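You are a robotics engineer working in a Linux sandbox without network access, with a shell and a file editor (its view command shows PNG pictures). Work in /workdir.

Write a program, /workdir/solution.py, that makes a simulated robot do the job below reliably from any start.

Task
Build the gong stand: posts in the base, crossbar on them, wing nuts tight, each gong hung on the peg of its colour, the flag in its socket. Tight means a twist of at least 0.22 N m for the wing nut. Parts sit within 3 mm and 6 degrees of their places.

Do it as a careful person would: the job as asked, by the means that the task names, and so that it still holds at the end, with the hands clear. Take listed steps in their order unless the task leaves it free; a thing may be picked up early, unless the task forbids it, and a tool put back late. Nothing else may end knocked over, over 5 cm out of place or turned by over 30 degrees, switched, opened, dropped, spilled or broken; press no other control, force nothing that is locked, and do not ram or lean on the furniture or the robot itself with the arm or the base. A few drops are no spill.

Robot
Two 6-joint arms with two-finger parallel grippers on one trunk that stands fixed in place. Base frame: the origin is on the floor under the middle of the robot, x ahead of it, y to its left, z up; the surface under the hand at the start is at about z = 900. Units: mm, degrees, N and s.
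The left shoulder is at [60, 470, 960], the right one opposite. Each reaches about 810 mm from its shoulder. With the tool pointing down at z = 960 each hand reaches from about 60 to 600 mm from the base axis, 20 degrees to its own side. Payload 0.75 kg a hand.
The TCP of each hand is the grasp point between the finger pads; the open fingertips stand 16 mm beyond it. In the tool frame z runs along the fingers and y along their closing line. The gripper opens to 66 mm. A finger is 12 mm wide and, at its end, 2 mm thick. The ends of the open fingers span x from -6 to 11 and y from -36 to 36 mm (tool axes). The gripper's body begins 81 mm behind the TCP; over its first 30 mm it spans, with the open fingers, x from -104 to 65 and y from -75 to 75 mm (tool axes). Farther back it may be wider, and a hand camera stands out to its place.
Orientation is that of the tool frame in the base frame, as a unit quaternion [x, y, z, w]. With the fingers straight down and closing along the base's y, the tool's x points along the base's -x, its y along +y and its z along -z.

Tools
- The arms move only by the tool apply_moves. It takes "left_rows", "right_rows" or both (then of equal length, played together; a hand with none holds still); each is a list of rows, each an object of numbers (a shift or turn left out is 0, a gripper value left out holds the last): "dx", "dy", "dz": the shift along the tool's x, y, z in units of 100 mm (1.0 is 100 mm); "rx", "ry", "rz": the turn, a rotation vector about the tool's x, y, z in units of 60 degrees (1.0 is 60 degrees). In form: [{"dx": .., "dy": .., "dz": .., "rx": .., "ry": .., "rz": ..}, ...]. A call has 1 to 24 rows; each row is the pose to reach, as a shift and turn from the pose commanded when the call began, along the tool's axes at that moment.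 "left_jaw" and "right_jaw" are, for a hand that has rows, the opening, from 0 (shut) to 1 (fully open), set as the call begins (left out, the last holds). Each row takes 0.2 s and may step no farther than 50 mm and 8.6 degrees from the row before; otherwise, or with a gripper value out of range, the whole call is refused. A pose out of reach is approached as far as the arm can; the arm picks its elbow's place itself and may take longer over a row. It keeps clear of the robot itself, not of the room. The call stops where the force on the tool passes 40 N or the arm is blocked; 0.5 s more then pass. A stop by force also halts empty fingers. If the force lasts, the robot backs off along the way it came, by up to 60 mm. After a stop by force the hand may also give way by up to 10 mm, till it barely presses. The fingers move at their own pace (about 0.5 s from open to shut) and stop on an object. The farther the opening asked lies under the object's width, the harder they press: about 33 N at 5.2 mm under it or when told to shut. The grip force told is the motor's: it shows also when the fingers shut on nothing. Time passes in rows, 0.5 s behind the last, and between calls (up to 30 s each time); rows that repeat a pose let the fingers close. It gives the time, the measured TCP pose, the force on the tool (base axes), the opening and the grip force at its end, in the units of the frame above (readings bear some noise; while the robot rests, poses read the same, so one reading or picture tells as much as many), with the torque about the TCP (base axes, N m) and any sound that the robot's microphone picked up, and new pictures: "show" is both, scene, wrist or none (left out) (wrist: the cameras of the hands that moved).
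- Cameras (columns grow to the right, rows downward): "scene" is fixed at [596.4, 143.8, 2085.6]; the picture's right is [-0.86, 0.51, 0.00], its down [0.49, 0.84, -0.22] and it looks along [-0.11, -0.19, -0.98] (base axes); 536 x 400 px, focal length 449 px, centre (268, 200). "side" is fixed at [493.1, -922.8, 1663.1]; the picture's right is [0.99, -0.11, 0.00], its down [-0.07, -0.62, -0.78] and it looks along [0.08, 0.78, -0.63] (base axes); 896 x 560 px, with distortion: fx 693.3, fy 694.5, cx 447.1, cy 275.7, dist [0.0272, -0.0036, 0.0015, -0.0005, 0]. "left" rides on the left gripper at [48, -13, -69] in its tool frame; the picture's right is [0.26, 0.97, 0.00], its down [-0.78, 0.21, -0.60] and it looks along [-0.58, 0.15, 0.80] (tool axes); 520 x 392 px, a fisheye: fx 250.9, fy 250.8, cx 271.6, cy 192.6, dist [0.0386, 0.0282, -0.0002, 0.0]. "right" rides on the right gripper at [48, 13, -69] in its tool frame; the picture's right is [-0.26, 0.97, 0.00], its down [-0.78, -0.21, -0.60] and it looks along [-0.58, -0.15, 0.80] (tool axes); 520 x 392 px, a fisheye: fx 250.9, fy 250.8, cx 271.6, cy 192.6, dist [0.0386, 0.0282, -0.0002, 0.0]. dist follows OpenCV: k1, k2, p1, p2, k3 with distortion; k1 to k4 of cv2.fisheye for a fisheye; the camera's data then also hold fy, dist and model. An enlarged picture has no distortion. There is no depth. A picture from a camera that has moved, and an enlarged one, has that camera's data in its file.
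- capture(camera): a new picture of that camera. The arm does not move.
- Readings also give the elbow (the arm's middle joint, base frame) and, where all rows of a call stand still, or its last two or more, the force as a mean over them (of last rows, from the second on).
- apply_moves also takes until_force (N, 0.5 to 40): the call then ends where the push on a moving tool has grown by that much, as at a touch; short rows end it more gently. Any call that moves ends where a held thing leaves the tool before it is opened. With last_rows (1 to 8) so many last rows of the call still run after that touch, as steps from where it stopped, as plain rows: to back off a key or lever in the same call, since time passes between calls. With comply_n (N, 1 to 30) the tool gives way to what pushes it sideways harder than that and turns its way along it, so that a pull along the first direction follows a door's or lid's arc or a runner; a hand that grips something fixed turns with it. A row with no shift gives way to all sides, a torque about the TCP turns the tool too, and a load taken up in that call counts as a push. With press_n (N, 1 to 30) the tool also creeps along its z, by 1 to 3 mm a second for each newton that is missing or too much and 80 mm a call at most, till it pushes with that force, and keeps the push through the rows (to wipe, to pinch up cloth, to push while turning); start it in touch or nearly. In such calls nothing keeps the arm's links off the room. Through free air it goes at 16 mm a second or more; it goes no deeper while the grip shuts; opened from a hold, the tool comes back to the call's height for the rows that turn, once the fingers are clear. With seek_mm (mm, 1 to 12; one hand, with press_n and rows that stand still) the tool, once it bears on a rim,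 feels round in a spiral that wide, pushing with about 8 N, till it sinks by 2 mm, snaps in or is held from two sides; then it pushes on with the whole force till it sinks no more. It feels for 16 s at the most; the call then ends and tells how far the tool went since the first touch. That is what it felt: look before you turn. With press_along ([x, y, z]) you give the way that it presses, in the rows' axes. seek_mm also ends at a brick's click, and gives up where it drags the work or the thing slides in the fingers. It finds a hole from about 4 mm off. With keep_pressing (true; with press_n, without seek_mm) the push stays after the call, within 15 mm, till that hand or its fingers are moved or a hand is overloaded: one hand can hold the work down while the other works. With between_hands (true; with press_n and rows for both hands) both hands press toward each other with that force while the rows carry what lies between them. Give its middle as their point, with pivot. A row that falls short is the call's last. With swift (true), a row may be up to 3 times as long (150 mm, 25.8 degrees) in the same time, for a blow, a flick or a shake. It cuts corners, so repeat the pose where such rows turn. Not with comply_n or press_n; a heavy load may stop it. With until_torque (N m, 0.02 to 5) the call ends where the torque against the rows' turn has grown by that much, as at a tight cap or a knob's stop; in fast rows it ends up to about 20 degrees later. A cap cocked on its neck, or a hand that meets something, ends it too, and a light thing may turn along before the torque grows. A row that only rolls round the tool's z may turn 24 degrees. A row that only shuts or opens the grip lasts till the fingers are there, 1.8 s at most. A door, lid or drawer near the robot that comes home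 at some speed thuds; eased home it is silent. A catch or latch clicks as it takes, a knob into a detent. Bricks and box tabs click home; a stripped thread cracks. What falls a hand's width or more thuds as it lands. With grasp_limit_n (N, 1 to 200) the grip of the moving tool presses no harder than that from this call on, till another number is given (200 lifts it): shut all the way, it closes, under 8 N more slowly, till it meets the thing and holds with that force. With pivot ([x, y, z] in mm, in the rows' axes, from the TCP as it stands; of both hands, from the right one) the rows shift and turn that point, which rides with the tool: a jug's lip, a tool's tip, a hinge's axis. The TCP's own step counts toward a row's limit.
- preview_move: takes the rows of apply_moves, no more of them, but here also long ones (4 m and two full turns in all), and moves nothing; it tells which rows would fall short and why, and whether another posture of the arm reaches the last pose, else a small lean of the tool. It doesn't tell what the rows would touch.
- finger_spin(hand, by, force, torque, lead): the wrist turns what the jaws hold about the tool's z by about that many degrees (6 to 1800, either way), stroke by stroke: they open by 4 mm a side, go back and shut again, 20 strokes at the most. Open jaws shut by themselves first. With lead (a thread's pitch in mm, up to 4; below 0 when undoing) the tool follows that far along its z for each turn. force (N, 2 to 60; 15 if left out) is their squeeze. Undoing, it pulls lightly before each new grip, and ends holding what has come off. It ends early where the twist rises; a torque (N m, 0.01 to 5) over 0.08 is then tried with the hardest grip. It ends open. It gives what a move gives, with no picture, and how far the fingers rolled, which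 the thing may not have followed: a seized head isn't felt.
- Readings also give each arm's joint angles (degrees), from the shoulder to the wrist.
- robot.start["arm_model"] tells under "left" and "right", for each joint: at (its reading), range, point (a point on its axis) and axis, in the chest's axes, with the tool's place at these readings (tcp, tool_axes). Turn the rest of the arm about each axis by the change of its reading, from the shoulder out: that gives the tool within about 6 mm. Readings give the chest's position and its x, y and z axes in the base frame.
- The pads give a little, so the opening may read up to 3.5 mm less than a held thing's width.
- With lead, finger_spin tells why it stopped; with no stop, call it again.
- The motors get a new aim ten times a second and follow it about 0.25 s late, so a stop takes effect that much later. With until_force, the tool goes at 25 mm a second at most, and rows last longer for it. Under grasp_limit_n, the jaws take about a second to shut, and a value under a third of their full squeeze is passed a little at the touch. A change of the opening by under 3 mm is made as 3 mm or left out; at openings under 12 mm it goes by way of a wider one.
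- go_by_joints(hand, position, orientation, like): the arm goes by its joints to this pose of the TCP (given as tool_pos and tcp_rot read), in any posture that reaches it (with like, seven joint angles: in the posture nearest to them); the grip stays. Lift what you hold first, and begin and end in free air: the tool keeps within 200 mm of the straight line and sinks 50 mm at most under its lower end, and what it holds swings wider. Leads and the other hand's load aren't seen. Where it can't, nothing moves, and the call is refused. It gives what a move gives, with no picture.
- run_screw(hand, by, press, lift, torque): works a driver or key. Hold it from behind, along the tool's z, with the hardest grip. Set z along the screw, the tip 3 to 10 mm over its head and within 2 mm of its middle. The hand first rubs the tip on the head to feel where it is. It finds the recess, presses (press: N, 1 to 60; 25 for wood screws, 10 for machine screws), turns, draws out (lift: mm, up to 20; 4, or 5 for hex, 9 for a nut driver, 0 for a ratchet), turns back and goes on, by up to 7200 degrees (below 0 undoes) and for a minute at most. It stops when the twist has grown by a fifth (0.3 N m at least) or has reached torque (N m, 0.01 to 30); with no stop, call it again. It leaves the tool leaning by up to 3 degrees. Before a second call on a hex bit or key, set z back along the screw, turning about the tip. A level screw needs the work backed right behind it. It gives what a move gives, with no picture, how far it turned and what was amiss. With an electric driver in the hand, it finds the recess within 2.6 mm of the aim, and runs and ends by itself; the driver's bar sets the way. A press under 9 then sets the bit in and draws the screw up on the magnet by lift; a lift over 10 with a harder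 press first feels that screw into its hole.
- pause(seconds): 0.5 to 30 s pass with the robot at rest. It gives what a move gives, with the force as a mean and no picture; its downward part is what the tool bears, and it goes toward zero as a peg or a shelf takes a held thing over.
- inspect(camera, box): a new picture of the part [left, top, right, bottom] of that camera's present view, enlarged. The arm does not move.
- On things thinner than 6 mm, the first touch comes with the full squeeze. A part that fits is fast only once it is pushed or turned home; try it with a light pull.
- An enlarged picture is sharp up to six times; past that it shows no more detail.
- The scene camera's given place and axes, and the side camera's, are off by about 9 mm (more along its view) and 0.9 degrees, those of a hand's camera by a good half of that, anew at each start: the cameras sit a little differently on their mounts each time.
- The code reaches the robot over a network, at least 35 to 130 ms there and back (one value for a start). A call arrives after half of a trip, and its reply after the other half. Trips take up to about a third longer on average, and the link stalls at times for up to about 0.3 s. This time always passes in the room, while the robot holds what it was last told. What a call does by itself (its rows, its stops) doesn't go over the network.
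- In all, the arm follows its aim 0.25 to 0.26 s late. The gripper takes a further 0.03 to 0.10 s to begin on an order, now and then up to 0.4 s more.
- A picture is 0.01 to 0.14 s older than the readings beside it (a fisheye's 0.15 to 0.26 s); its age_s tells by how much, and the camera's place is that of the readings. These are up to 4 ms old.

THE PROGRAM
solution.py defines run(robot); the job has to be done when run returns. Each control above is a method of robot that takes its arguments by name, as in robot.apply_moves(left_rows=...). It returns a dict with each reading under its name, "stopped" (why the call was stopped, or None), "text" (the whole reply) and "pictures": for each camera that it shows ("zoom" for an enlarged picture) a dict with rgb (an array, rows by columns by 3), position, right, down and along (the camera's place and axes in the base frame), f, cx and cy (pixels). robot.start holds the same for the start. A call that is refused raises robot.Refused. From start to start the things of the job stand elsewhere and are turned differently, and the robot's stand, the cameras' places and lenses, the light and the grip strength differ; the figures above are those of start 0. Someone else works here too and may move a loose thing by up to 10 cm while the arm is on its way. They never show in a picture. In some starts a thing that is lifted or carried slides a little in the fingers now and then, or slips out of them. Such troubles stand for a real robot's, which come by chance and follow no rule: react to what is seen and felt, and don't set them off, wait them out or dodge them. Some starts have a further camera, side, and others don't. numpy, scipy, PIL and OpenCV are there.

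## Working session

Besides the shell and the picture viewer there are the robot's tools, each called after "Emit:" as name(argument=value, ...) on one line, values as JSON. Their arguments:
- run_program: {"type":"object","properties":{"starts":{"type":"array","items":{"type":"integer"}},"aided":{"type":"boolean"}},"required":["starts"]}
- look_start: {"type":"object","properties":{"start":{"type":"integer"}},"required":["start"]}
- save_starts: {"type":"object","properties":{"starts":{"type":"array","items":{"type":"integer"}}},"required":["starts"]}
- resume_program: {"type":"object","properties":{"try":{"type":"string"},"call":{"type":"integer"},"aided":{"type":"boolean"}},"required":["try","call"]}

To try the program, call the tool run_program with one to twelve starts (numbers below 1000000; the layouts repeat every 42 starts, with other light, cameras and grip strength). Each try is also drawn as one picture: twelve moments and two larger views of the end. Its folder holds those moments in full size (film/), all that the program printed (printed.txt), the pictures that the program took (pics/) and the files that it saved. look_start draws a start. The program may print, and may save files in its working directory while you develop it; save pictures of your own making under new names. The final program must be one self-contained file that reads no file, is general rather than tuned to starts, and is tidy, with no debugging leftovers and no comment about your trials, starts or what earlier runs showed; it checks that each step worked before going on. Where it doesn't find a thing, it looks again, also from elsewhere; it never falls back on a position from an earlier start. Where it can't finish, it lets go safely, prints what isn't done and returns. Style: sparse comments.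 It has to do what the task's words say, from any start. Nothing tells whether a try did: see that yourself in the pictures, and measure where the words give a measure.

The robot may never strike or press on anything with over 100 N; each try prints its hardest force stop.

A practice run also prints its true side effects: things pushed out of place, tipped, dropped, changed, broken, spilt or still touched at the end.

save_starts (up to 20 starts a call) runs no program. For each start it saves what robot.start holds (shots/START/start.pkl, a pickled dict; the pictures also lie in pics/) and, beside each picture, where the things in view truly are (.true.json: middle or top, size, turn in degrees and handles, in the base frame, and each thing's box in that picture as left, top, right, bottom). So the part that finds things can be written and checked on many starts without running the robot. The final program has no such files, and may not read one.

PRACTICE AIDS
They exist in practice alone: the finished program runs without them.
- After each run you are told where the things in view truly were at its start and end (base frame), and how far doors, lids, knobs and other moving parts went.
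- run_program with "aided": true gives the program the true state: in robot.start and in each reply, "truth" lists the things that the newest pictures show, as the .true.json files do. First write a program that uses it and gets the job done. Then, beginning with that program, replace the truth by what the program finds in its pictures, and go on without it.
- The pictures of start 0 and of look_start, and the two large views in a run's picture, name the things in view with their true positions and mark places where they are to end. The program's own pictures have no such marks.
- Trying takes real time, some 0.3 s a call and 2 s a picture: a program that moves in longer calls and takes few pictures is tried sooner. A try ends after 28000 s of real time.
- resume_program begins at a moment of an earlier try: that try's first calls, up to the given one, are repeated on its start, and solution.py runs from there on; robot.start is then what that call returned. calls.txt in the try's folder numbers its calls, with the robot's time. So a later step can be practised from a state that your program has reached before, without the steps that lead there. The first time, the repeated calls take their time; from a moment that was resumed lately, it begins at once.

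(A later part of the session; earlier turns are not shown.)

```bash
cd /workdir; cat src/s40_arm.py src/s45_kinds.py src/s50_scene.py src/s55_survey.py
```

```text
# ---------------------------------------------------------------- moving an arm

DOWN = np.diag([-1.0, 1, -1])
OPEN = 66


def eased(count):
    t = np.arange(1, count + 1) / count
    return t * t * (3 - 2 * t)


def joint_path(a, b, count):
    """A straight way in the joints, save that the wrist stops rolling while it passes through its straight."""
    t = np.r_[0, eased(count)]
    rolled = t
    if a[4] * b[4] < 0:
        rolled = np.r_[0, np.cumsum(np.diff(t) * (np.abs(a[4] + (t[1:] + t[:-1]) / 2 * (b[4] - a[4])) > 10) + 1e-9)]
        rolled /= rolled[-1]
    return (a + np.c_[t, t, t, rolled, t, rolled] * (b - a))[1:]


class Arm:
    def __init__(self, world, name):
        start, beliefs = world.robot.start, world.beliefs
        self.world, self.name, self.side = world, name, 1 if name == "left" else -1
        self.chain = Chain(start["arm_model"][name])
        chest = pose(start["chest position"], Rotation.from_matrix(np.transpose(start["chest axes"])).as_matrix())
        self.stand = chest @ pose(self.chain.shoulder)
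        self.foot = Frame(beliefs, self.stand, (6, 6, 3, .6, .6, .6))
        self.joints = Joints(beliefs, self.chain, self.foot)
        self.tool = Frame(beliefs, np.eye(4), 6 * [.1], self.joints)
        mount = inv(tool_reading(start, name)) @ View(start["pictures"][name]).told
        self.camera = Frame(beliefs, mount, (5, 5, 6, .4, .4, .4), self.tool)
        self.take_readings(start)
        self.aim, self.way, self.bias = self.q, np.zeros(6), np.zeros(6)
        self.held = self.grip = None

    @property
    def q(self):
        return self.joints.read

    @property
    def W(self):
        return self.tool.W

    def take_readings(self, reply):
        chain, name = self.chain, self.name
        angles = np.array(reply[name + "_joint angles"])[chain.USED] * chain.sign + chain.zero
        q = chain.nearest(inv(self.stand) @ tool_reading(reply, name), angles)
        change = np.abs(q - self.q).sum()
        keep = np.exp(-change / 150)
        self.tool.T = twist(keep * untwist(self.tool.T, 0 * Z), 0 * Z)
        self.tool.fade(keep)
        self.joints.read = q
        self.joints.nudge(0)
        self.tool.loosen(np.sqrt(1.003 + .04 * min(change, 3) - keep ** 2) * np.array([.4, .4, .4, .15, .15, .15]))
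        self.width = reply[name + "_width"]
        self.wrench = np.r_[reply[name + "_wrist_force"], reply[name + "_wrist_torque"]]

    def solve(self, W):
        """Joint readings in both wrist postures for true tool poses, and how well the arm is placed there."""
        both, spare = self.chain.solve(inv(self.foot.W) @ W @ inv(self.tool.T))
        both = both - self.joints.offset
        room = np.minimum(both - self.chain.low, self.chain.high - both).min(-1)
        return both, np.minimum.reduce(np.broadcast_arrays(
            room - 4, np.abs(both[..., 4]) - 14, spare[..., None] - 7, self.fold_gap(both)))

    def nearest(self, W, like):
        offset = self.joints.offset
        return self.chain.nearest(inv(self.foot.W) @ W @ inv(self.tool.T), like + offset) - offset

    def fold_gap(self, q):
        """The gap between the hand's outer parts and its own forearm."""
        back = -(turns(2, -q[..., 5]) @ turns(1, -q[..., 4]))[..., 2]
        parts = np.array([(-85, 0, 85), (0, 62, 110), (0, -62, 110)])
        along = np.maximum(back @ parts.T, 0)
        return (np.sqrt((parts ** 2).sum(1) - along ** 2) - (62, 50, 50)).min(-1)

    def poses(self, q):
        """True poses of the tool and of the forearm."""
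        elbow, _, axes, T = self.chain.links(q + self.joints.offset)
        forearm = T.copy()
        forearm[..., :3, :3], forearm[..., :3, 3] = axes, elbow
        return self.foot.W @ T @ self.tool.T, self.foot.W @ forearm

    def boxes(self, q=None, width=None):
        tool, forearm = self.poses(self.q if q is None else q)
        return placed_boxes(hand_boxes(self.width if width is None else width), tool) + placed_boxes(FOREARM, forearm)

    def gaps(self, q, boxes, width, load=None):
        tool, forearm = self.poses(q)
        gaps = np.minimum(hand_cloud(round(width)).gaps(tool, boxes), FOREARM_CLOUD.gaps(forearm, boxes))
        return gaps if load is None else np.minimum(gaps, load[0].gaps(tool @ load[1], boxes))

    def lag(self, q, way):
        """How far the aim has to lie from the joints, against their sag and friction."""
        (axes, points), (_, wrist, _, T) = self.chain.axes(q), self.chain.links(q)
        near, far = ((np.cross(p - points, -Z) * axes).sum(1) / 1000 for p in (wrist, T[:3, 3]))
        sag = near * (0, 1.7, 1.5, 0, 0, 0) + far * (0, .5, .7, 1, .5, 0)
        return way * np.array([.2, .08 + .55 * abs(sag[1]), .3, .1, .1, .15]) - sag + self.bias

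    def send(self, aims, jaw=None, **how):
        """Plays rows to these joint aims; tells why it stopped, if it did."""
        if jaw is not None:
            how[self.name + "_jaw"] = float(np.clip(jaw / OPEN, 0, 1))
        todo, stride = list(aims), 3 if how.get("swift") else 1
        while todo:
            rows, origin, last = [], inv(self.chain.tool(self.aim)), np.eye(4)
            while todo and len(rows) < 24:
                T = origin @ self.chain.tool(todo[0])
                step = inv(last) @ T
                if norm(step[:3, 3]) > 48 * stride or norm(rotvec(step[:3, :3])) > 8.3 * stride:
                    todo.insert(0, (self.aim + todo[0]) / 2)
                    continue
                values = np.r_[T[:3, 3] / 100, rotvec(T[:3, :3]) / 60]
                rows.append(dict(zip(("dx", "dy", "dz", "rx", "ry", "rz"), values.tolist())))
                self.aim, last = todo.pop(0), T
            reply = self.world.act("apply_moves", **{self.name + "_rows": rows}, **how)
            if reply["stopped"]:
                self.aim = self.q
                return reply["stopped"]
        return None

    def play(self, path, touching=False, **how):
        """Follows joint readings, one a row. In free air it learns from what it misses by."""
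        aims, last = [], self.q
        for q in path:
            self.way, last = np.clip(self.way + (q - last) / .15, -1, 1), q
            aims.append(q + self.lag(q, self.way))
        stopped = self.send(aims, **how)
        miss = path[-1] - self.q
        if not touching and not stopped and np.abs(miss).max() < 2.5:
            self.bias = np.clip(self.bias + .5 * miss, -1.2, 1.2)
        return stopped

    def path_through(self, poses, like=None):
        path = [self.q if like is None else like]
        for W in poses:
            path.append(self.nearest(W, path[-1]))
        path = np.array(path)
        if ((path[1:] < self.chain.low + 1).any() or (path[1:] > self.chain.high - 1).any()
                or path[1:, 2].min() < 9 or np.abs(np.diff(path, axis=0)).max() > 30):
            raise Trouble("the way is out of the %s arm's reach" % self.name)
        return path[1:]

    def line(self, W, step=12.0, start=None, **how):
        start = self.W if start is None else start
        d = untwist(W @ inv(start), start[:3, 3])
        count = int(max(norm(d[:3]) / step, 2.5 * norm(d[3:]) / step)) + 2
        return self.play(self.path_through([between(start, W, t) for t in eased(count)]), **how)

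    def settle(self, W, within=.6, point=(0, 0, 0), loose=None, tries=8):
        """Corrects till a point of the tool is where the pose puts it; along the loose way less is asked."""
        for _ in range(tries):
            miss = at(W, point) - at(self.W, point)
            if loose is not None:
                miss -= .7 * loose * (miss @ loose)
            if norm(miss) < within and norm(rotvec(W[:3, :3] @ self.W[:3, :3].T)) < .8:
                return True
            self.line(W)
        return False

    def set_jaw(self, opening, **how):
        self.send([self.aim] * 4, opening, **how)

    def route(self, goal):
        """Joint postures to pass through, found by trying by-ways."""
        boxes = self.world.boxes(self)
        load = self.held and (self.held.kind.cloud, inv(self.W) @ self.held.W)
        ends = self.gaps(np.array([self.q, goal]), boxes, self.width, load)

        def free(a, b):
            if a[4] * b[4] < 0 and np.abs(b - a)[[3, 5]].max() > 6 * (abs(a[4] - b[4]) - 20):
                return False
            path = joint_path(a, b, int(np.abs(b - a) @ (1, 1, .8, .4, .4, .3) / 1.4) + 3)
            tips = self.poses(path)[0][:, :3, 3]
            need = np.minimum.reduce([np.full(len(path), 12.0)] + [
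                gap - 1.5 + .12 * np.abs(path - end) @ (6, 6, 5, 2, 2, 1) for gap, end in zip(ends, (self.q, goal))])
            return bool(tips[:, 0].min() > min(170, self.W[0, 3] - 5) and self.fold_gap(path).min() > -4
                        and (self.gaps(path, boxes, self.width, load) > need).all())

        if free(self.q, goal):
            return [goal]
        trees = [[self.q]], [[goal]]
        for attempt in range(400):
            via = self.q + RNG.choice([0, .5, 1, RNG.random()]) * (goal - self.q)
            via += min(.3 + attempt / 30, 3) * (RNG.normal(size=6) * (10, 7, 9, 12, 12, 12) - (0, 10, 4, 0, 0, 0))
            via = np.clip(via, np.maximum(self.chain.low + 5, (-120, -60, 20, -180, -180, -180)), self.chain.high - 5)
            if abs(via[4]) < 15 or self.gaps(via, boxes, self.width, load)[0] < 12:
                continue
            found = []
            for tree in trees:
                ways = sorted(tree[1:], key=lambda way: norm(way[-1] - via))[:2]
                found.append(next((way + [via] for way in tree[:1] + ways if free(way[-1], via)), None))
                tree += [found[-1]] if found[-1] else []
            if all(found):
                return found[0][1:] + found[1][-2::-1]
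        raise Trouble("no free way for the %s arm" % self.name)

    def travel(self, goal):
        path = [self.q]
        for via in self.route(goal):
            size = np.abs(via - path[-1])
            pace = 5 if self.held else 7
            path += list(joint_path(path[-1], via, int(max(size[:3].sum() * 1.3, size[3:].sum() * .9) / pace) + 3))
        stopped = self.play(path[1:])
        if stopped or np.abs(self.q - goal).max() > 5:
            raise Trouble("the %s arm was held up: %s" % (self.name, stopped or (self.q - goal).round()))

    def go_by_joints(self, q):
        aim = q + self.lag(q, 0)
        T = self.stand @ self.chain.tool(aim)
        self.world.act("go_by_joints", hand=self.name, position=T[:3, 3].tolist(),
                       orientation=Rotation.from_matrix(T[:3, :3]).as_quat().tolist(),
                       like=np.insert((aim - self.chain.zero) * self.chain.sign, 2, 0).tolist())
        self.aim = aim
# ---------------------------------------------------------------- kinds of things and their grips

Grip = collections.namedtuple("Grip", "T width cost")


def grips_about(point, closing, ahead, width, leans, cost=0.0, depth=11.0):
    """Tool poses that pinch a point, from the way ahead leaned about the closing line."""
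    grips = []
    for lean, flip in itertools.product(leans, (1, -1)):
        R = frame(rot(closing, lean) @ ahead, flip * closing)
        grips.append(Grip(pose(point - R @ (4.5, 0, depth), R), width, cost))
    return grips


class Kind:
    def __init__(self, shape, boxes, grips=()):
        self.shape, self.boxes = shape, boxes
        self.points = skin(boxes, 6 if max(half.max() for _, half in boxes) < 80 else 10)
        self.cloud = Cloud(self.points, 0)
        self.centre = (self.points.min(0) + self.points.max(0)) / 2
        self.grips = [g for g in grips if hand_cloud(round(g.width + 5)).gaps(g.T, boxes)[0] > 0]


def post_kind():
    grips = []
    for closing in (X, Y):
        for z, cost in ((45, 4), (65, 0), (85, 1), (102, 3)):
            grips += grips_about(z * Z, closing, -Z, 16, range(-135, 136, 15), cost, 9)
    return Kind(post_shape(), [box((-8, 8), (-8, 8), (0, 112)), box((-3, 3), (-3, 3), (112, 138))], grips)


def bar_kind():
    boxes, grips = [box((-150, 150), (-9, 9), (0, 14)), box((-8, 8), (-8, 8), (14, 27.5))], []
    for x in PEG_X.values():
        boxes += [box((x - 6.5, x + 6.5), (-20, -9), (.5, 13.5)), box((x - 4, x + 4), (-35, -20), (3, 11))]
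    for x in (8, -33.5, 47):
        grips += grips_about(np.array([x, 0, 7.5]), Y, -Z, 18, range(-40, 41, 10), abs(x) / 8, 12.5)
    for x in (-33.5, 19, 47):
        for ahead in (Y, -Y):
            grips += grips_about(np.array([x, 0, 7]), Z, ahead, 14, range(-45, 46, 15), abs(x) / 8, 10)
    return Kind(bar_shape(), boxes, grips)


def nut_kind():
    boxes = [box((-8.5, 8.5), (-8.5, 8.5), (0, 12)), box((-17.5, 17.5), (-2, 2), (6, 22.5))]
    return Kind(nut_shape(), boxes, grips_about(18 * Z, X, -Z, 35, range(-120, 121, 15), 0, 10))


def gong_kind(colour):
    w = GONG_WIDTH[colour]
    top = w + 33
    boxes = [box((-w / 2, w / 2), (-2, 2), (0, w)), box((-10, 10), (-2, 2), (w, top))]
    grips = (grips_about((top - 9) * Z, X, -Z, 20, range(-90, 91, 15), 0)
             + grips_about(w / 2 * Z, X, -Z, w, [*range(-135, -59, 15), *range(60, 136, 15)], 1))
    return Kind(gong_shape(colour), boxes, grips)


def flag_kind():
    boxes = [box((-6, 6), (-6, 6), (0, 44)), box((-2, 2), (-2, 2), (44, 75)), box((2, 20), (-1, 1), (50, 75)),
             box((20, 36), (-1, 1), (56, 68))]
    grips = []
    for turn in range(0, 180, 15):
        grips += grips_about(32 * Z, rot(Z, turn) @ X, -Z, 12, range(-105, 106, 15))
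    return Kind(flag_shape(), boxes, grips)


def base_kind():
    boxes = [box((-150, 150), (-40, 40), (0, 8))] + [box((x - 14, x + 14), (-14, 14), (8, 34)) for x in (-SPAN, SPAN)]
    return Kind(base_shape(), boxes)


def holder_kind(sx, sy, sz):
    return Kind(holder_shape(sx, sy, sz), [box((-sx / 2, sx / 2), (-sy / 2, sy / 2), (0, sz))])


class Thing(Frame):
    def __init__(self, beliefs, name, kind):
        super().__init__(beliefs, np.eye(4), 6 * [0])
        self.name, self.kind, self.found = name, kind, False

    @property
    def centre(self):
        return at(self.W, self.kind.centre)

    @property
    def boxes(self):
        return placed_boxes(self.kind.boxes, self.W)
# ---------------------------------------------------------------- the robot's room and its cameras

def solid_shape(boxes):
    s = Shape()
    for T, half in boxes:
        s.solid(at(T, box_points(*zip(-half, half))))
    return s


HAND_SHAPE, FOREARM_SHAPE = solid_shape(HAND), solid_shape(FOREARM)
OWN_HAND_SHAPE = solid_shape(HAND[:4])


class World:
    def __init__(self, robot):
        self.robot, self.beliefs = robot, Beliefs()
        self.left, self.right = self.arms = Arm(self, "left"), Arm(self, "right")
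        self.whole = {name: View(picture) for name, picture in robot.start["pictures"].items()}
        self.cameras = {"scene": Frame(self.beliefs, self.whole["scene"].told, (7, 7, 12, .6, .6, .6)),
                        "left": self.left.camera, "right": self.right.camera}
        self.table, self.clutter, self.things = 900.0, [], []
        post, nut = post_kind(), nut_kind()
        self.base, self.bar, self.flag = (self.add(*row) for row in (
            ("base", base_kind()), ("crossbar", bar_kind()), ("flag", flag_kind())))
        self.gong_holder = self.add("gong holder", holder_kind(180, 130, 16))
        self.post_holder = self.add("post holder", holder_kind(150, 45, 24))
        self.posts, self.nuts = [self.add("post", post) for _ in "ab"], [self.add("wing nut", nut) for _ in "ab"]
        self.gongs = {colour: self.add(colour + " gong", gong_kind(colour)) for colour in COLOURS}

    def add(self, name, kind):
        self.things.append(Thing(self.beliefs, name, kind))
        return self.things[-1]

    def other(self, arm):
        return self.right if arm is self.left else self.left

    def act(self, control, **arguments):
        try:
            reply = getattr(self.robot, control)(**arguments)
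        except self.robot.Refused as why:
            raise Trouble("%s was refused: %s" % (control, why))
        for arm in self.arms:
            arm.take_readings(reply)
        return reply

    def fixed_boxes(self, without=()):
        """The table, the arms' feet, the clutter and all things that are in no hand."""
        boxes = [box((-500, 1500), (-1500, 1500), (self.table - 500, self.table))] + self.clutter
        boxes += [box((-90, 90), (-90, 90), (-100, 50), arm.stand) for arm in self.arms]
        for thing in self.things:
            if thing.found and thing not in without and not any(thing is arm.held for arm in self.arms):
                boxes += thing.boxes
        return boxes

    def boxes(self, arm, without=()):
        other = self.other(arm)
        boxes = self.fixed_boxes(without) + other.boxes()
        return boxes + other.held.boxes if other.held and other.held not in (arm.held, *without) else boxes

    def screens(self, camera, without=None):
        """All that may hide something from a camera."""
        placed = [(thing.kind.shape, thing.W) for thing in self.things if thing.found and thing is not without]
        for arm in self.arms:
            tool, forearm = arm.poses(arm.q)
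            if without is not arm.tool:
                placed += fingers_at(tool, arm.width)
            placed += [(OWN_HAND_SHAPE, tool)] if camera == arm.name else [(HAND_SHAPE, tool), (FOREARM_SHAPE, forearm)]
        return placed

    def blank(self, camera):
        """The camera's whole view as it stands now, to project with."""
        view = copy.copy(self.whole[camera])
        view.T = self.cameras[camera].W
        return view

    def picture(self, camera, points=None, margin=10.0):
        """A new picture, enlarged round the points; None where they are out of sight."""
        view = self.blank(camera)
        if points is None:
            return View(self.robot.capture(camera=camera)["pictures"][camera], view.T)
        uv = view.pixels(points)
        seen = view.inside(uv) & ((points - view.T[:3, 3]) @ view.T[:3, 2] > 20)
        if not seen.any():
            return None
        size = np.array([view.width, view.height])
        shape = np.ones(2) if view.dist is not None else size / size[0]
        half = (np.ptp(uv[seen], axis=0) / 2 + margin * view.scale(points[seen].mean(0))) / shape
        if view.dist is not None and half.max() > 150:
            return self.picture(camera)
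        half = np.clip(half.max(), size[0] / 12, (size / shape).min() / 2 - 1) * shape
        middle = np.clip((uv[seen].min(0) + uv[seen].max(0)) / 2, half, size - half - 1)
        reply = self.robot.inspect(camera=camera, box=np.r_[middle - half, middle + half].round(1).tolist())
        return View(reply["pictures"]["zoom"], view.T)

    def observe(self, view, camera, thing, placed=None, slack=(1.0, 1.0), least=.55):
        """Fits a thing in a picture and learns from it: True, False where it isn't there, None if out of sight."""
        eye = self.cameras[camera]
        view.T, others = eye.W, self.screens(camera, thing)
        placed = placed or [(thing.kind.shape, thing.W)]
        line = Outline(view, placed, others, 0 * Z)
        if line.weight.sum() < 14:
            return None
        pivot = line.points.mean(0)
        extra = np.repeat(slack, 3)
        fit = Fit(view, placed, 1.5 * self.beliefs.spread(thing, eye, pivot) + np.diag(extra ** 2), pivot, others)
        self.note(view, camera, thing, placed, others, fit)
        if fit.quality < least:
            return False
        rows, values = fit.measurement(view)
        if not self.beliefs.learn(thing, eye, pivot, rows, values, np.eye(len(rows)), 25):
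            thing.loosen(1.5 * extra if isinstance(thing, Thing) else 6 * [.3], pose(pivot))
            return self.beliefs.learn(thing, eye, pivot, rows, values, np.eye(len(rows)), 40)
        return True

    def note(self, *_):
        pass

    def look(self, camera, things, points=None, margin=10.0, **how):
        if points is None:
            points = np.vstack([at(thing.W, thing.kind.points) for thing in things])
        view = self.picture(camera, points, margin)
        return [view and self.observe(view, camera, thing, **how) for thing in things]

    def see_fingers(self, arm, camera):
        view = self.picture(camera, at(arm.W, box_points((0, 10), (-45, 45), (-20, 16))), 5)
        return view and self.observe(view, camera, arm.tool, fingers_at(arm.W, arm.width), (.3, .1))
# ---------------------------------------------------------------- finding things from above

AREA = (150, 820), (-660, 600)


def top_view(world):
    """The bench at a pixel to the millimetre, pieced together from enlarged pictures and turned to look straight down."""
    (x0, x1), (y0, y1) = AREA
    whole = world.picture("scene")
    x, y = np.meshgrid(np.arange(x0, x1), np.arange(y1, y0, -1))
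    ground = np.dstack([x, y, np.full(x.shape, world.table)])
    uv = whole.pixels(ground)
    coarse, known = whole.sample(uv), whole.inside(uv, 0)
    size = np.array([whole.width, whole.height])
    tile = size * np.clip(whole.scale(ground.mean((0, 1))) * .85, 1 / 6, 1)
    low, high = uv[known].min(0), uv[known].max(0)
    corners = [np.linspace(a, max(a, b - t), int((b - a) / (.93 * t)) + 1) for a, b, t in zip(low, high, tile)]
    total, weights = .01 * coarse, np.full(x.shape + (1,), .01, np.float32)
    for corner in itertools.product(*corners):
        corner = np.minimum(corner, size - tile - 1)
        if ((uv > corner) & (uv < corner + tile)).all(-1)[:, 50:-70].sum() < 2000:
            continue
        reply = world.robot.inspect(camera="scene", box=np.r_[corner, corner + tile].round(1).tolist())
        view = View(reply["pictures"]["zoom"], whole.T)
        spot = view.pixels(ground)
        weight = np.clip(np.minimum(spot, (view.width, view.height) - spot - 1).min(-1), 0, 30)[..., None]
        fine, shown = view.sample(spot, view.rgb.astype(np.float32)), weight[..., 0] > 0
        total += weight * fine * np.median((coarse[shown] + 1) / (fine[shown] + 1), 0)
        weights += weight
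    eye = whole.T[:3, 3]
    return View(dict(rgb=np.clip(total / weights, 0, 255) * known[..., None], f=eye[2] - world.table, position=eye,
                     cx=eye[0] - x0 + .5, cy=y1 - eye[1] + .5, right=X, down=-Y, along=-Z))
```

```bash
cd /workdir; cat src/s60_handle.py src/s70_join.py dev/h.py
```

```text
# ---------------------------------------------------------------- looking, picking and passing

Hold = collections.namedtuple("Hold", "cost arm grip q W")
PLAY = 12


def backed(W, distance):
    return W @ pose((0, 0, -distance))


def joint_cost(a, b):
    return np.abs(a - b) @ (1, 1, 1, .5, .5, .3) / 100


def park(arm):
    q = np.array([25.0 * arm.side, -14, 96, 0, 95, 0])
    if np.abs(arm.q - q).max() > 4:
        arm.travel(q)


def go(arm, q):
    """Travels there; the other arm makes room if it has to."""
    other = arm.world.other(arm)
    load = arm.held and (arm.held.kind.cloud, inv(arm.W) @ arm.held.W)
    if not other.held and arm.gaps(q, other.boxes(), arm.width, load)[0] < 14:
        park(other)
    try:
        arm.travel(q)
    except Trouble:
        if other.held:
            raise
        park(other)
        arm.travel(q)


def vantage(arm, points, distances, cost_of, keep_off=(), count=4000):
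    """A posture from which the arm's camera sees the points; cost_of rates ways from them to the camera and joints."""
    world, point = arm.world, points.mean(0)
    ways = unit(RNG.normal(size=(count, 3)) + unit(arm.stand[:3, 3] + 400 * Z - point))
    sight = unit(np.array([-.2, .06 * arm.side, 1]) + RNG.normal(size=(count, 3)) * .08)
    spin = RNG.normal(size=(count, 3))
    bases = [np.stack([z, unit(np.cross(z, y)), unit(np.cross(z, np.cross(z, y)))], -1)
             for z, y in ((-ways, spin), (sight, Y))]
    W = np.tile(np.eye(4), (count, 1, 1))
    W[:, :3, :3] = bases[0] @ bases[1].swapaxes(1, 2)
    eyes = point + ways * RNG.uniform(*distances, (count, 1))
    W[:, :3, 3] = eyes - W[:, :3, :3] @ arm.camera.T[:3, 3]
    both, margin = arm.solve(W)
    k, branch = np.nonzero((margin > 3) & (W[:, 0, 3, None] > 190))
    q = both[k, branch]
    cost = cost_of(ways[k], q) + joint_cost(q, arm.q)
    boxes, screens = world.boxes(arm) + list(keep_off), world.screens(arm.name)
    load = arm.held and (arm.held.kind.cloud, inv(arm.W) @ arm.held.W)
    screens = [(shape, T) for shape, T in screens if norm(T[:3, 3] - arm.W[:3, 3]) > 40]
    order = np.argsort(cost)[:300]
    best, least = None, np.inf
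    for i in order[arm.gaps(q[order], boxes, arm.width, load) > 14][:25]:
        hidden = np.any([shape.hides(at(inv(T), eyes[k[i]]), at(inv(T), points), -1) for shape, T in screens], 0)
        if cost[i] + 10 * hidden.mean() < least:
            best, least = q[i], cost[i] + 10 * hidden.mean()
    if best is None:
        raise Trouble("no place for the %s camera" % arm.name)
    return best


def calibrate(arm, marks):
    """Learns how the camera sits and how the joints' zeros are off, from views of things that stand still."""
    world, visited = arm.world, []
    for mark in marks:
        def cost_of(ways, q):
            fresh = [np.linalg.norm((q - seen) * (1, 1, 1, 1, 1, .4), axis=1) for seen in visited]
            return 30 * np.maximum(.6 - ways[:, 2], 0) - np.min(fresh + [np.full(len(q), 100)], 0) / 20

        go(arm, vantage(arm, mark[None], (200, 300), cost_of))
        visited.append(arm.q)
        if len(visited) <= 2:
            world.see_fingers(arm, arm.name)
        view = world.picture(arm.name)
        for thing in (world.base, world.bar, world.gong_holder, world.post_holder):
            world.observe(view, arm.name, thing)


def holds(arm, thing, W, way, grips, boxes, play):
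    """The grips with which an arm can have a thing at a pose, move it along the way, and come or go empty."""
    tools = W @ np.array([grip.T for grip in grips])
    moved = tools.copy()
    moved[:, :3, 3] += way
    both, margin = arm.solve(np.stack([tools, backed(tools, 40), moved], 1))
    margin = np.minimum(margin.min(1), 40 - np.ptp(both, axis=1).max(-1))
    found = []
    for width in {grip.width for grip in grips}:
        i, branch = np.nonzero((margin > 0) & np.array([grip.width == width for grip in grips])[:, None])
        q = both[i, :, branch]
        gap = np.minimum.reduce([arm.gaps(q[:, k], boxes, width + (play if k < 2 else 0)) for k in range(3)]
                                + [arm.gaps(.7 * q[:, 0] + .3 * q[:, 1], boxes, width + play)])
        cost = 12 / (1 + margin[i, branch] / 4) + 14 / (1 + np.maximum(gap, 0)) + joint_cost(q[:, 0], arm.q) / 2
        found += [Hold(c + grips[k].cost, arm, grips[k], j, W) for c, k, j, g in zip(cost, i, q[:, 0], gap) if g > .5]
    return found


def can_share(kind, a, b):
    """Whether two hands can hold a thing at once, the second coming in and the first going off."""
    if a.T[:3, 2] @ b.T[:3, 2] > .3:
        return False
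    return (hand_cloud(round(b.width + PLAY)).gaps([backed(b.T, d) for d in (0, 20, 45)],
                                                   placed_boxes(hand_boxes(a.width), a.T)).min() > 1.5
            and hand_cloud(round(a.width + PLAY)).gaps([backed(a.T, d) for d in (0, 20, 45)],
                                                       placed_boxes(hand_boxes(b.width), b.T)).min() > 1.5)


def meeting(thing, giver, given, taker, taken, boxes, count=600):
    """Joints of both arms for passing a thing low over the table, or None."""
    world = giver.world
    across = unit(given.T[:3, 2] - taken.T[:3, 2])
    R = np.swapaxes(frame(across, RNG.normal(size=3)), 0, 1)
    R = (Rotation.from_rotvec(RNG.normal(size=(count, 3)) * .45).as_matrix() @ frame(-giver.side * Y, X)
         @ turns(2, RNG.uniform(0, 360, count)) @ R)
    spot = np.c_[world.front + RNG.uniform(0, 170, count), RNG.uniform(-130, 130, count),
                 world.table + RNG.uniform(70, 300, count)]
    W = np.tile(np.eye(4), (count, 1, 1))
    W[:, :3, :3], W[:, :3, 3] = R, spot - R @ thing.kind.centre
    cost, joints = (spot[:, 2] - world.table) / 60 + np.maximum(world.front + 70 - spot[:, 0], 0) / 15, []
    for arm, grip in ((giver, given), (taker, taken)):
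        both, margin = arm.solve(np.stack([W @ grip.T, backed(W @ grip.T, 60)], 1))
        margin = np.minimum(margin.min(1), 40 - np.ptp(both, axis=1).max(-1))
        costs = np.where(margin > 2, 12 / (1 + np.abs(margin) / 4) + joint_cost(both[:, 0], arm.q) / 2, np.inf)
        cost = cost + costs.min(1)
        joints.append(both[np.arange(count), :, costs.argmin(1)])
    order = np.argsort(cost)[:min(80, np.isfinite(cost).sum())]
    order = order[thing.kind.cloud.gaps(W[order], boxes) > 14]
    for arm, grip, q in ((giver, given, joints[0]), (taker, taken, joints[1])):
        for k in (0, 1):
            order = order[arm.gaps(q[order, k], boxes, grip.width + PLAY) > 12]
    return (joints[0][order[0], 0], joints[1][order[0], 0]) if len(order) else None


def plan(world, thing, goals, way, lift, suits=None):
    """Holds that lead from where a thing is to one of the goals: the first, those after each passing, the last."""
    boxes, kind = world.fixed_boxes([thing]), thing.kind
    holder = next((arm for arm in world.arms if arm.held is thing), None)
    if holder:
        grip = Grip(inv(thing.W) @ holder.W, holder.grip.width, 0.0)
        firsts = [Hold(0.0, holder, grip, holder.q, thing.W)]
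    else:
        firsts = [h for arm in world.arms if not arm.held for h in holds(arm, thing, thing.W, lift, kind.grips, boxes, PLAY)]
    lasts = []
    for arm, goal in itertools.product(world.arms, goals):
        grips = kind.grips + ([firsts[0].grip] if arm is holder else [])
        lasts += [h._replace(cost=h.cost + (suits(h) if suits else 0)) for h in holds(arm, thing, goal, way, grips, boxes, 6)]
    firsts, lasts = (sorted((h for h in group if h.cost < 100), key=lambda h: h.cost) for group in (firsts, lasts))
    ends = {(h.arm, id(h.grip)): h for h in reversed(lasts)}
    chains = [(a.cost + b.cost - a.grip.cost, a, b) for a in firsts if (b := ends.get((a.arm, id(a.grip))))]
    starts = {(h.arm, id(h.grip)): h for h in reversed(firsts)}.values()
    chains += [(a.cost + b.cost + 22, a, b) for a in starts for b in ends.values()
               if a.arm is not b.arm and a.grip.T[:3, 2] @ b.grip.T[:3, 2] < .3]
    for _, a, b in sorted(chains, key=lambda chain: chain[0])[:1500]:
        if a.arm is b.arm:
            return [a, b]
        if can_share(kind, a.grip, b.grip) and meeting(thing, a.arm, a.grip, b.arm, b.grip, boxes):
            return [a, b, b]
    for a, b in sorted(itertools.product(firsts[:12], lasts[:12]), key=lambda pair: pair[0].cost + pair[1].cost):
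        helper = world.other(a.arm)
        for grip in kind.grips if a.arm is b.arm else ():
            if (can_share(kind, a.grip, grip) and can_share(kind, grip, b.grip)
                    and meeting(thing, a.arm, a.grip, helper, grip, boxes)
                    and meeting(thing, helper, grip, b.arm, b.grip, boxes)):
                return [a, Hold(0.0, helper, grip, None, None), b, b]
    raise Trouble("no grip brings the %s to its place" % thing.name)


def close_on(arm, thing, grip):
    """Comes the last way in, shuts the fingers and checks that the thing is between them."""
    world = arm.world
    arm.line(backed(thing.W @ grip.T, 22))
    arm.settle(backed(thing.W @ grip.T, 22), 1.5)
    if world.look(arm.name, [thing])[0] is False:
        arm.line(backed(arm.W, 30))
        raise Lost(thing)
    W = thing.W @ grip.T
    arm.line(W, 6)
    arm.settle(W, .9, tries=4)
    arm.set_jaw(0)
    if not -5 < arm.width - grip.width < 2.5:
        arm.set_jaw(grip.width + PLAY)
        arm.line(backed(arm.W, 40))
        raise Lost(thing)
    arm.grip = grip._replace(width=arm.width)


def take_over(arm, thing):
    """From now on the thing rides in this hand, centred between its pads."""
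    pinch = arm.W @ pose((4.5, 0, 10))
    thing.attach(arm.tool)
    thing.loosen((.4, 1, .4, 2, 1.5, 2), pinch)
    rest = arm.W @ inv(arm.grip.T)
    arm.world.beliefs.tell(Marker(thing, inv(rest) @ pinch), arm.tool, pinch, (9, .3, 9, 2.5, 30, 2.5))
    arm.held = thing


def pick(hold, thing, lift):
    arm, grip = hold.arm, hold.grip
    arm.set_jaw(grip.width + PLAY)
    go(arm, arm.nearest(backed(thing.W @ grip.T, 40), hold.q))
    if not any(arm.world.look(arm.name, [thing], slack=(2, 3))):
        raise Lost(thing)
    close_on(arm, thing, grip)
    take_over(arm, thing)
    arm.line(shifted(arm.W, lift), 6, touching=True)
    check_held(arm)


def check_held(arm):
    thing = arm.held
    if arm.width < arm.grip.width - 4:
        let_go(arm, arm.width)
        raise Lost(thing)
    thing.loosen((.5, .1, .5, .5, 1.5, .5), arm.W @ pose((4.5, 0, 10)))
    return arm.world.look(arm.name, [thing])[0]


def let_go(arm, opening):
    thing, arm.held = arm.held, None
    if thing.parent is arm.tool:
        thing.attach(None)
    arm.set_jaw(opening)


def pass_to(taker, grip, thing):
    world = taker.world
    giver = world.other(taker)
    given = giver.grip._replace(T=inv(thing.W) @ giver.W)
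    joints = meeting(thing, giver, given, taker, grip, world.fixed_boxes(), 3000)
    if not joints:
        raise Trouble("no room to pass the %s" % thing.name)
    go(giver, joints[0])
    check_held(giver)
    taker.set_jaw(grip.width + PLAY)
    taker.travel(taker.nearest(backed(thing.W @ grip.T, 60), joints[1]))
    world.look(taker.name, [thing], slack=(2, 2))
    close_on(taker, thing, grip)
    take_over(taker, thing)
    let_go(giver, giver.width + PLAY)
    giver.line(backed(giver.W, 55))
    check_held(taker)


def bring(world, thing, goals, way, lift, suits=None):
    """Gets a thing into a hand that can put it in its place; returns that last hold."""
    steps = plan(world, thing, goals, way, lift, suits)
    if steps[0].arm.held is not thing:
        pick(steps[0], thing, lift)
        steps = plan(world, thing, goals, way, lift, suits)
    for step in steps[1:-1]:
        pass_to(step.arm, step.grip, thing)
    return steps[-1]
# ---------------------------------------------------------------- putting a held thing into its seat

class Seat:
    """The place of a held thing on another: it goes in against the way, and its tip meets the rim at the entry."""

    def __init__(self, arm, target, W, way, entry, tip=(0, 0, 0)):
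        self.arm, self.thing, self.target, self.entry, self.tip = arm, arm.held, target, entry, np.array(tip, float)
        self.place, self.way = inv(target.W) @ W, target.W[:3, :3].T @ way
        self.world, self.eyes = arm.world, [arm.name]

    @property
    def out(self):
        return self.target.W[:3, :3] @ self.way

    @property
    def mouth(self):
        return at(self.target.W @ self.place, self.tip) + self.entry * self.out

    def tool(self, height, aside=0.0):
        return shifted(self.target.W @ self.place, height * self.out + aside) @ inv(self.thing.W) @ self.arm.W

    def miss(self):
        return at(self.thing.W, self.tip) - at(self.target.W @ self.place, self.tip)

    def height(self):
        return self.miss() @ self.out

    def watch(self):
        """Brings the other hand's camera to a side from which it adds the most."""
        arm, helper = self.arm, self.world.other(self.arm)
        own = unit(arm.camera.W[:3, 3] - self.mouth)
        later = [self.tool(self.entry), self.tool(0), backed(self.tool(0), 50)]
        keep_off = [b for W in later for b in arm.boxes(arm.nearest(W, arm.q), arm.width + PLAY)]
        points = self.mouth + box_points(*3 * [(-12, 0, 12)])

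        def cost_of(ways, _):
            return 8 * (ways @ own) ** 2 + 12 * (ways @ self.out - .3) ** 2

        self.eyes = [arm.name]
        try:
            go(helper, vantage(helper, points, (150, 340), cost_of, keep_off))
            self.eyes.append(helper.name)
        except Trouble:
            park(helper)
            self.eyes.append("scene")

    def look(self, size=24):
        points = np.r_[self.mouth + box_points(*3 * [(-size, size)]), [at(self.thing.W, self.tip)]]
        return [self.world.look(eye, [self.target, self.thing], points, 3) for eye in self.eyes]

    def hover(self, height, within=.5, aside=0.0):
        W = self.tool(height, aside)
        self.arm.line(W, 8)
        self.arm.settle(W, within, at(inv(self.arm.W) @ self.thing.W, self.tip), self.out)
# ---- dev harness
import pickle, io, time, sys, glob, traceback
np.set_printoptions(precision=2,suppress=True,linewidth=200)
T0=time.time(); LOGF=[]
def log(*a):
    LOGF.append('[%d %.0fs] '%(NCALL[0],time.time()-T0)+' '.join(str(np.round(x,2)) if isinstance(x,(np.ndarray,float)) else str(x) for x in a))
    open('log.txt','a').write(LOGF[-1]+'\n')
NCALL=[0]; TRUTH={}
class Counting:
    def __init__(s,r): s.r=r; s.start=r.start; s.Refused=r.Refused
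    def __getattr__(s,n):
        def f(**k):
            r=getattr(s.r,n)(**k); NCALL[0]+=1
            if r.get('stopped'): log('STOP',n,r['stopped'])
            if 'sound' in r or 'ound' in r.get('text',''): log('SOUND',r.get('sound'),[l for l in r['text'].split('\n') if 'ound' in l])
            if r.get('truth'): TRUTH['last']=r['truth']
            return r
        return f
NPIC=[0]
def _note(self,view,camera,thing,placed,others,fit):
    NPIC[0]+=1; name=getattr(thing,'name','fingers').replace(' ','_')
    im=view.rgb[:,:,::-1].copy()
    for d,col in((np.zeros(6),(0,0,255)),(fit.d,(0,255,0))):
        for p in fit.outline(view,d).uv[::1 if col[1] else 2]: cv2.circle(im,tuple(int(x*16) for x in p),10,col,-1,cv2.LINE_AA,4)
    cv2.putText(im,'%.2f'%fit.quality,(4,30),0,.5,(0,255,255),1)
    cv2.imwrite('f%04d_%s_%s.jpg'%(NCALL[0],camera,name),im)
    log('  fit',camera,name,'q %.2f sup %d'%(fit.quality,fit.support),fit.d.round(1),'sd',np.sqrt(np.diag(fit.root@fit.root.T)).round(1))
World.note=_note
class _P(pickle.Pickler):
    def persistent_id(s,o):
        if isinstance(o,Counting): return ('robot',)
        if isinstance(o,Kind): return ('kind',s.kinds[id(o)])
        if isinstance(o,type) and globals().get(o.__name__) is o and o.__module__==World.__module__: return ('cls',o.__name__)
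    def reducer_override(s,o):
        if type(o).__module__==World.__module__ and not isinstance(o,(type,tuple)) and hasattr(o,'__dict__') and not callable(o):
            return object.__new__,(type(o),),o.__dict__
        if isinstance(o,(Grip,Hold)): return type(o),tuple(o)
        return NotImplemented
def checkpoint(w,tag,extra=None):
    f=open('ck_%s.pkl'%tag,'wb'); p=_P(f); p.kinds={id(t.kind):i for i,t in enumerate(w.things)}
    for v in w.whole.values(): v.maps={}
    p.dump((w,NCALL[0],extra)); f.close(); log('CHECKPOINT',tag,'call',NCALL[0])
def restore(robot,path):
    class Rb: start=pickle.load(open('/workdir/shots/0/start.pkl','rb'))
    kinds=[t.kind for t in World(Rb).things]
    class U(pickle.Unpickler):
        def persistent_load(s,i): return robot if i[0]=='robot' else kinds[i[1]] if i[0]=='kind' else globals()[i[1]]
    w,NCALL[0],extra=U(open(path,'rb')).load(); return w,extra
GONG_SLOT=dict(white=(0,-38),yellow=(58,38),orange=(-58,38),red=(-58,-38),green=(0,38),blue=(58,-38))
def from_truth(w,T):
    g=lambda n:[t for t in T if t['name']==n]
    def put(th,t,z=900,sg=(2,2,.1,.05,.05,1.5)):
        R=rot(Z,t['yaw']); c=np.array(t['centre'])-R@th.kind.centre; c[2]=z
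        th.put(pose(c,R),sg); th.found=True
    put(w.base,g('gong stand base')[0]); put(w.bar,g('crossbar')[0])
    ps=g('square post'); fl=g('wind flag')[0]; ps.sort(key=lambda t:-norm(np.subtract(t['centre'],fl['centre'])))
    put(w.post_holder,ps[1])
    t=g('white gong')[0]; put(w.gong_holder,dict(yaw=t['yaw'],centre=t['centre']+rot(Z,t['yaw'])@(0,38,0)))
    for p,x in zip(w.posts,(-50,0)): p.put(w.post_holder.W@pose((x,0,5)),(.5,.5,.2,.7,.7,1.5),w.post_holder); p.found=True
    w.flag.put(w.post_holder.W@pose((50,0,4.7)),(.4,.4,.3,2,2,4),w.post_holder); w.flag.found=True
    for c,th in w.gongs.items(): th.put(w.gong_holder.W@pose((*GONG_SLOT[c],5)),(.5,.3,.2,1,.3,.7),w.gong_holder); th.found=True
    for n,t in zip(w.nuts,g('wing nut')):
        W=pose((*t['centre'][:2],908.5),rot(Z,t['yaw'])@rot(X,90))@pose((0,0,-11.5)); n.put(W,(2,.1,2,1,3,6)); n.found=True
    w.front=w.bar.centre[0]-30
def guarded(f):
    def run(robot):
        try: f(Counting(robot))
        except Exception: log(traceback.format_exc()); print(traceback.format_exc()[-900:])
        print('calls',NCALL[0],'real %.0f'%(time.time()-T0))
    return run
def snap(w,tag,points,cam='side',margin=30):
    p=w.robot.start['pictures'].get(cam) if 'pictures' in w.robot.start else None
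    v=w.whole[cam]; uv=v.pixels(np.reshape(points,(-1,3))); c=uv.mean(0); h=np.ptp(uv,axis=0).max()/2+margin*v.scale(np.reshape(points,(-1,3))[0])
    b=np.clip([c[0]-h*1.6,c[1]-h,c[0]+h*1.6,c[1]+h],0,[v.width,v.height]*2)
    r=w.robot.inspect(camera=cam,box=b.tolist()); cv2.imwrite('s%04d_%s.jpg'%(NCALL[0],tag),r['pictures']['zoom']['rgb'][:,:,::-1])
def tr(name):
    return [(t['centre'],t['yaw']) for t in TRUTH.get('last',[]) if name in t['name']]
_send=Arm.send
def _send2(self,aims,jaw=None,**how):
    r=_send(self,aims,jaw,**how)
    open('moves.txt','a').write(' '.join(map(str,[NCALL[0],self.side,*self.aim.round(3),*self.q.round(3),*self.wrench,*self.way.round(2),*self.bias.round(3),self.width]))+'\n')
    return r
Arm.send=_send2
```

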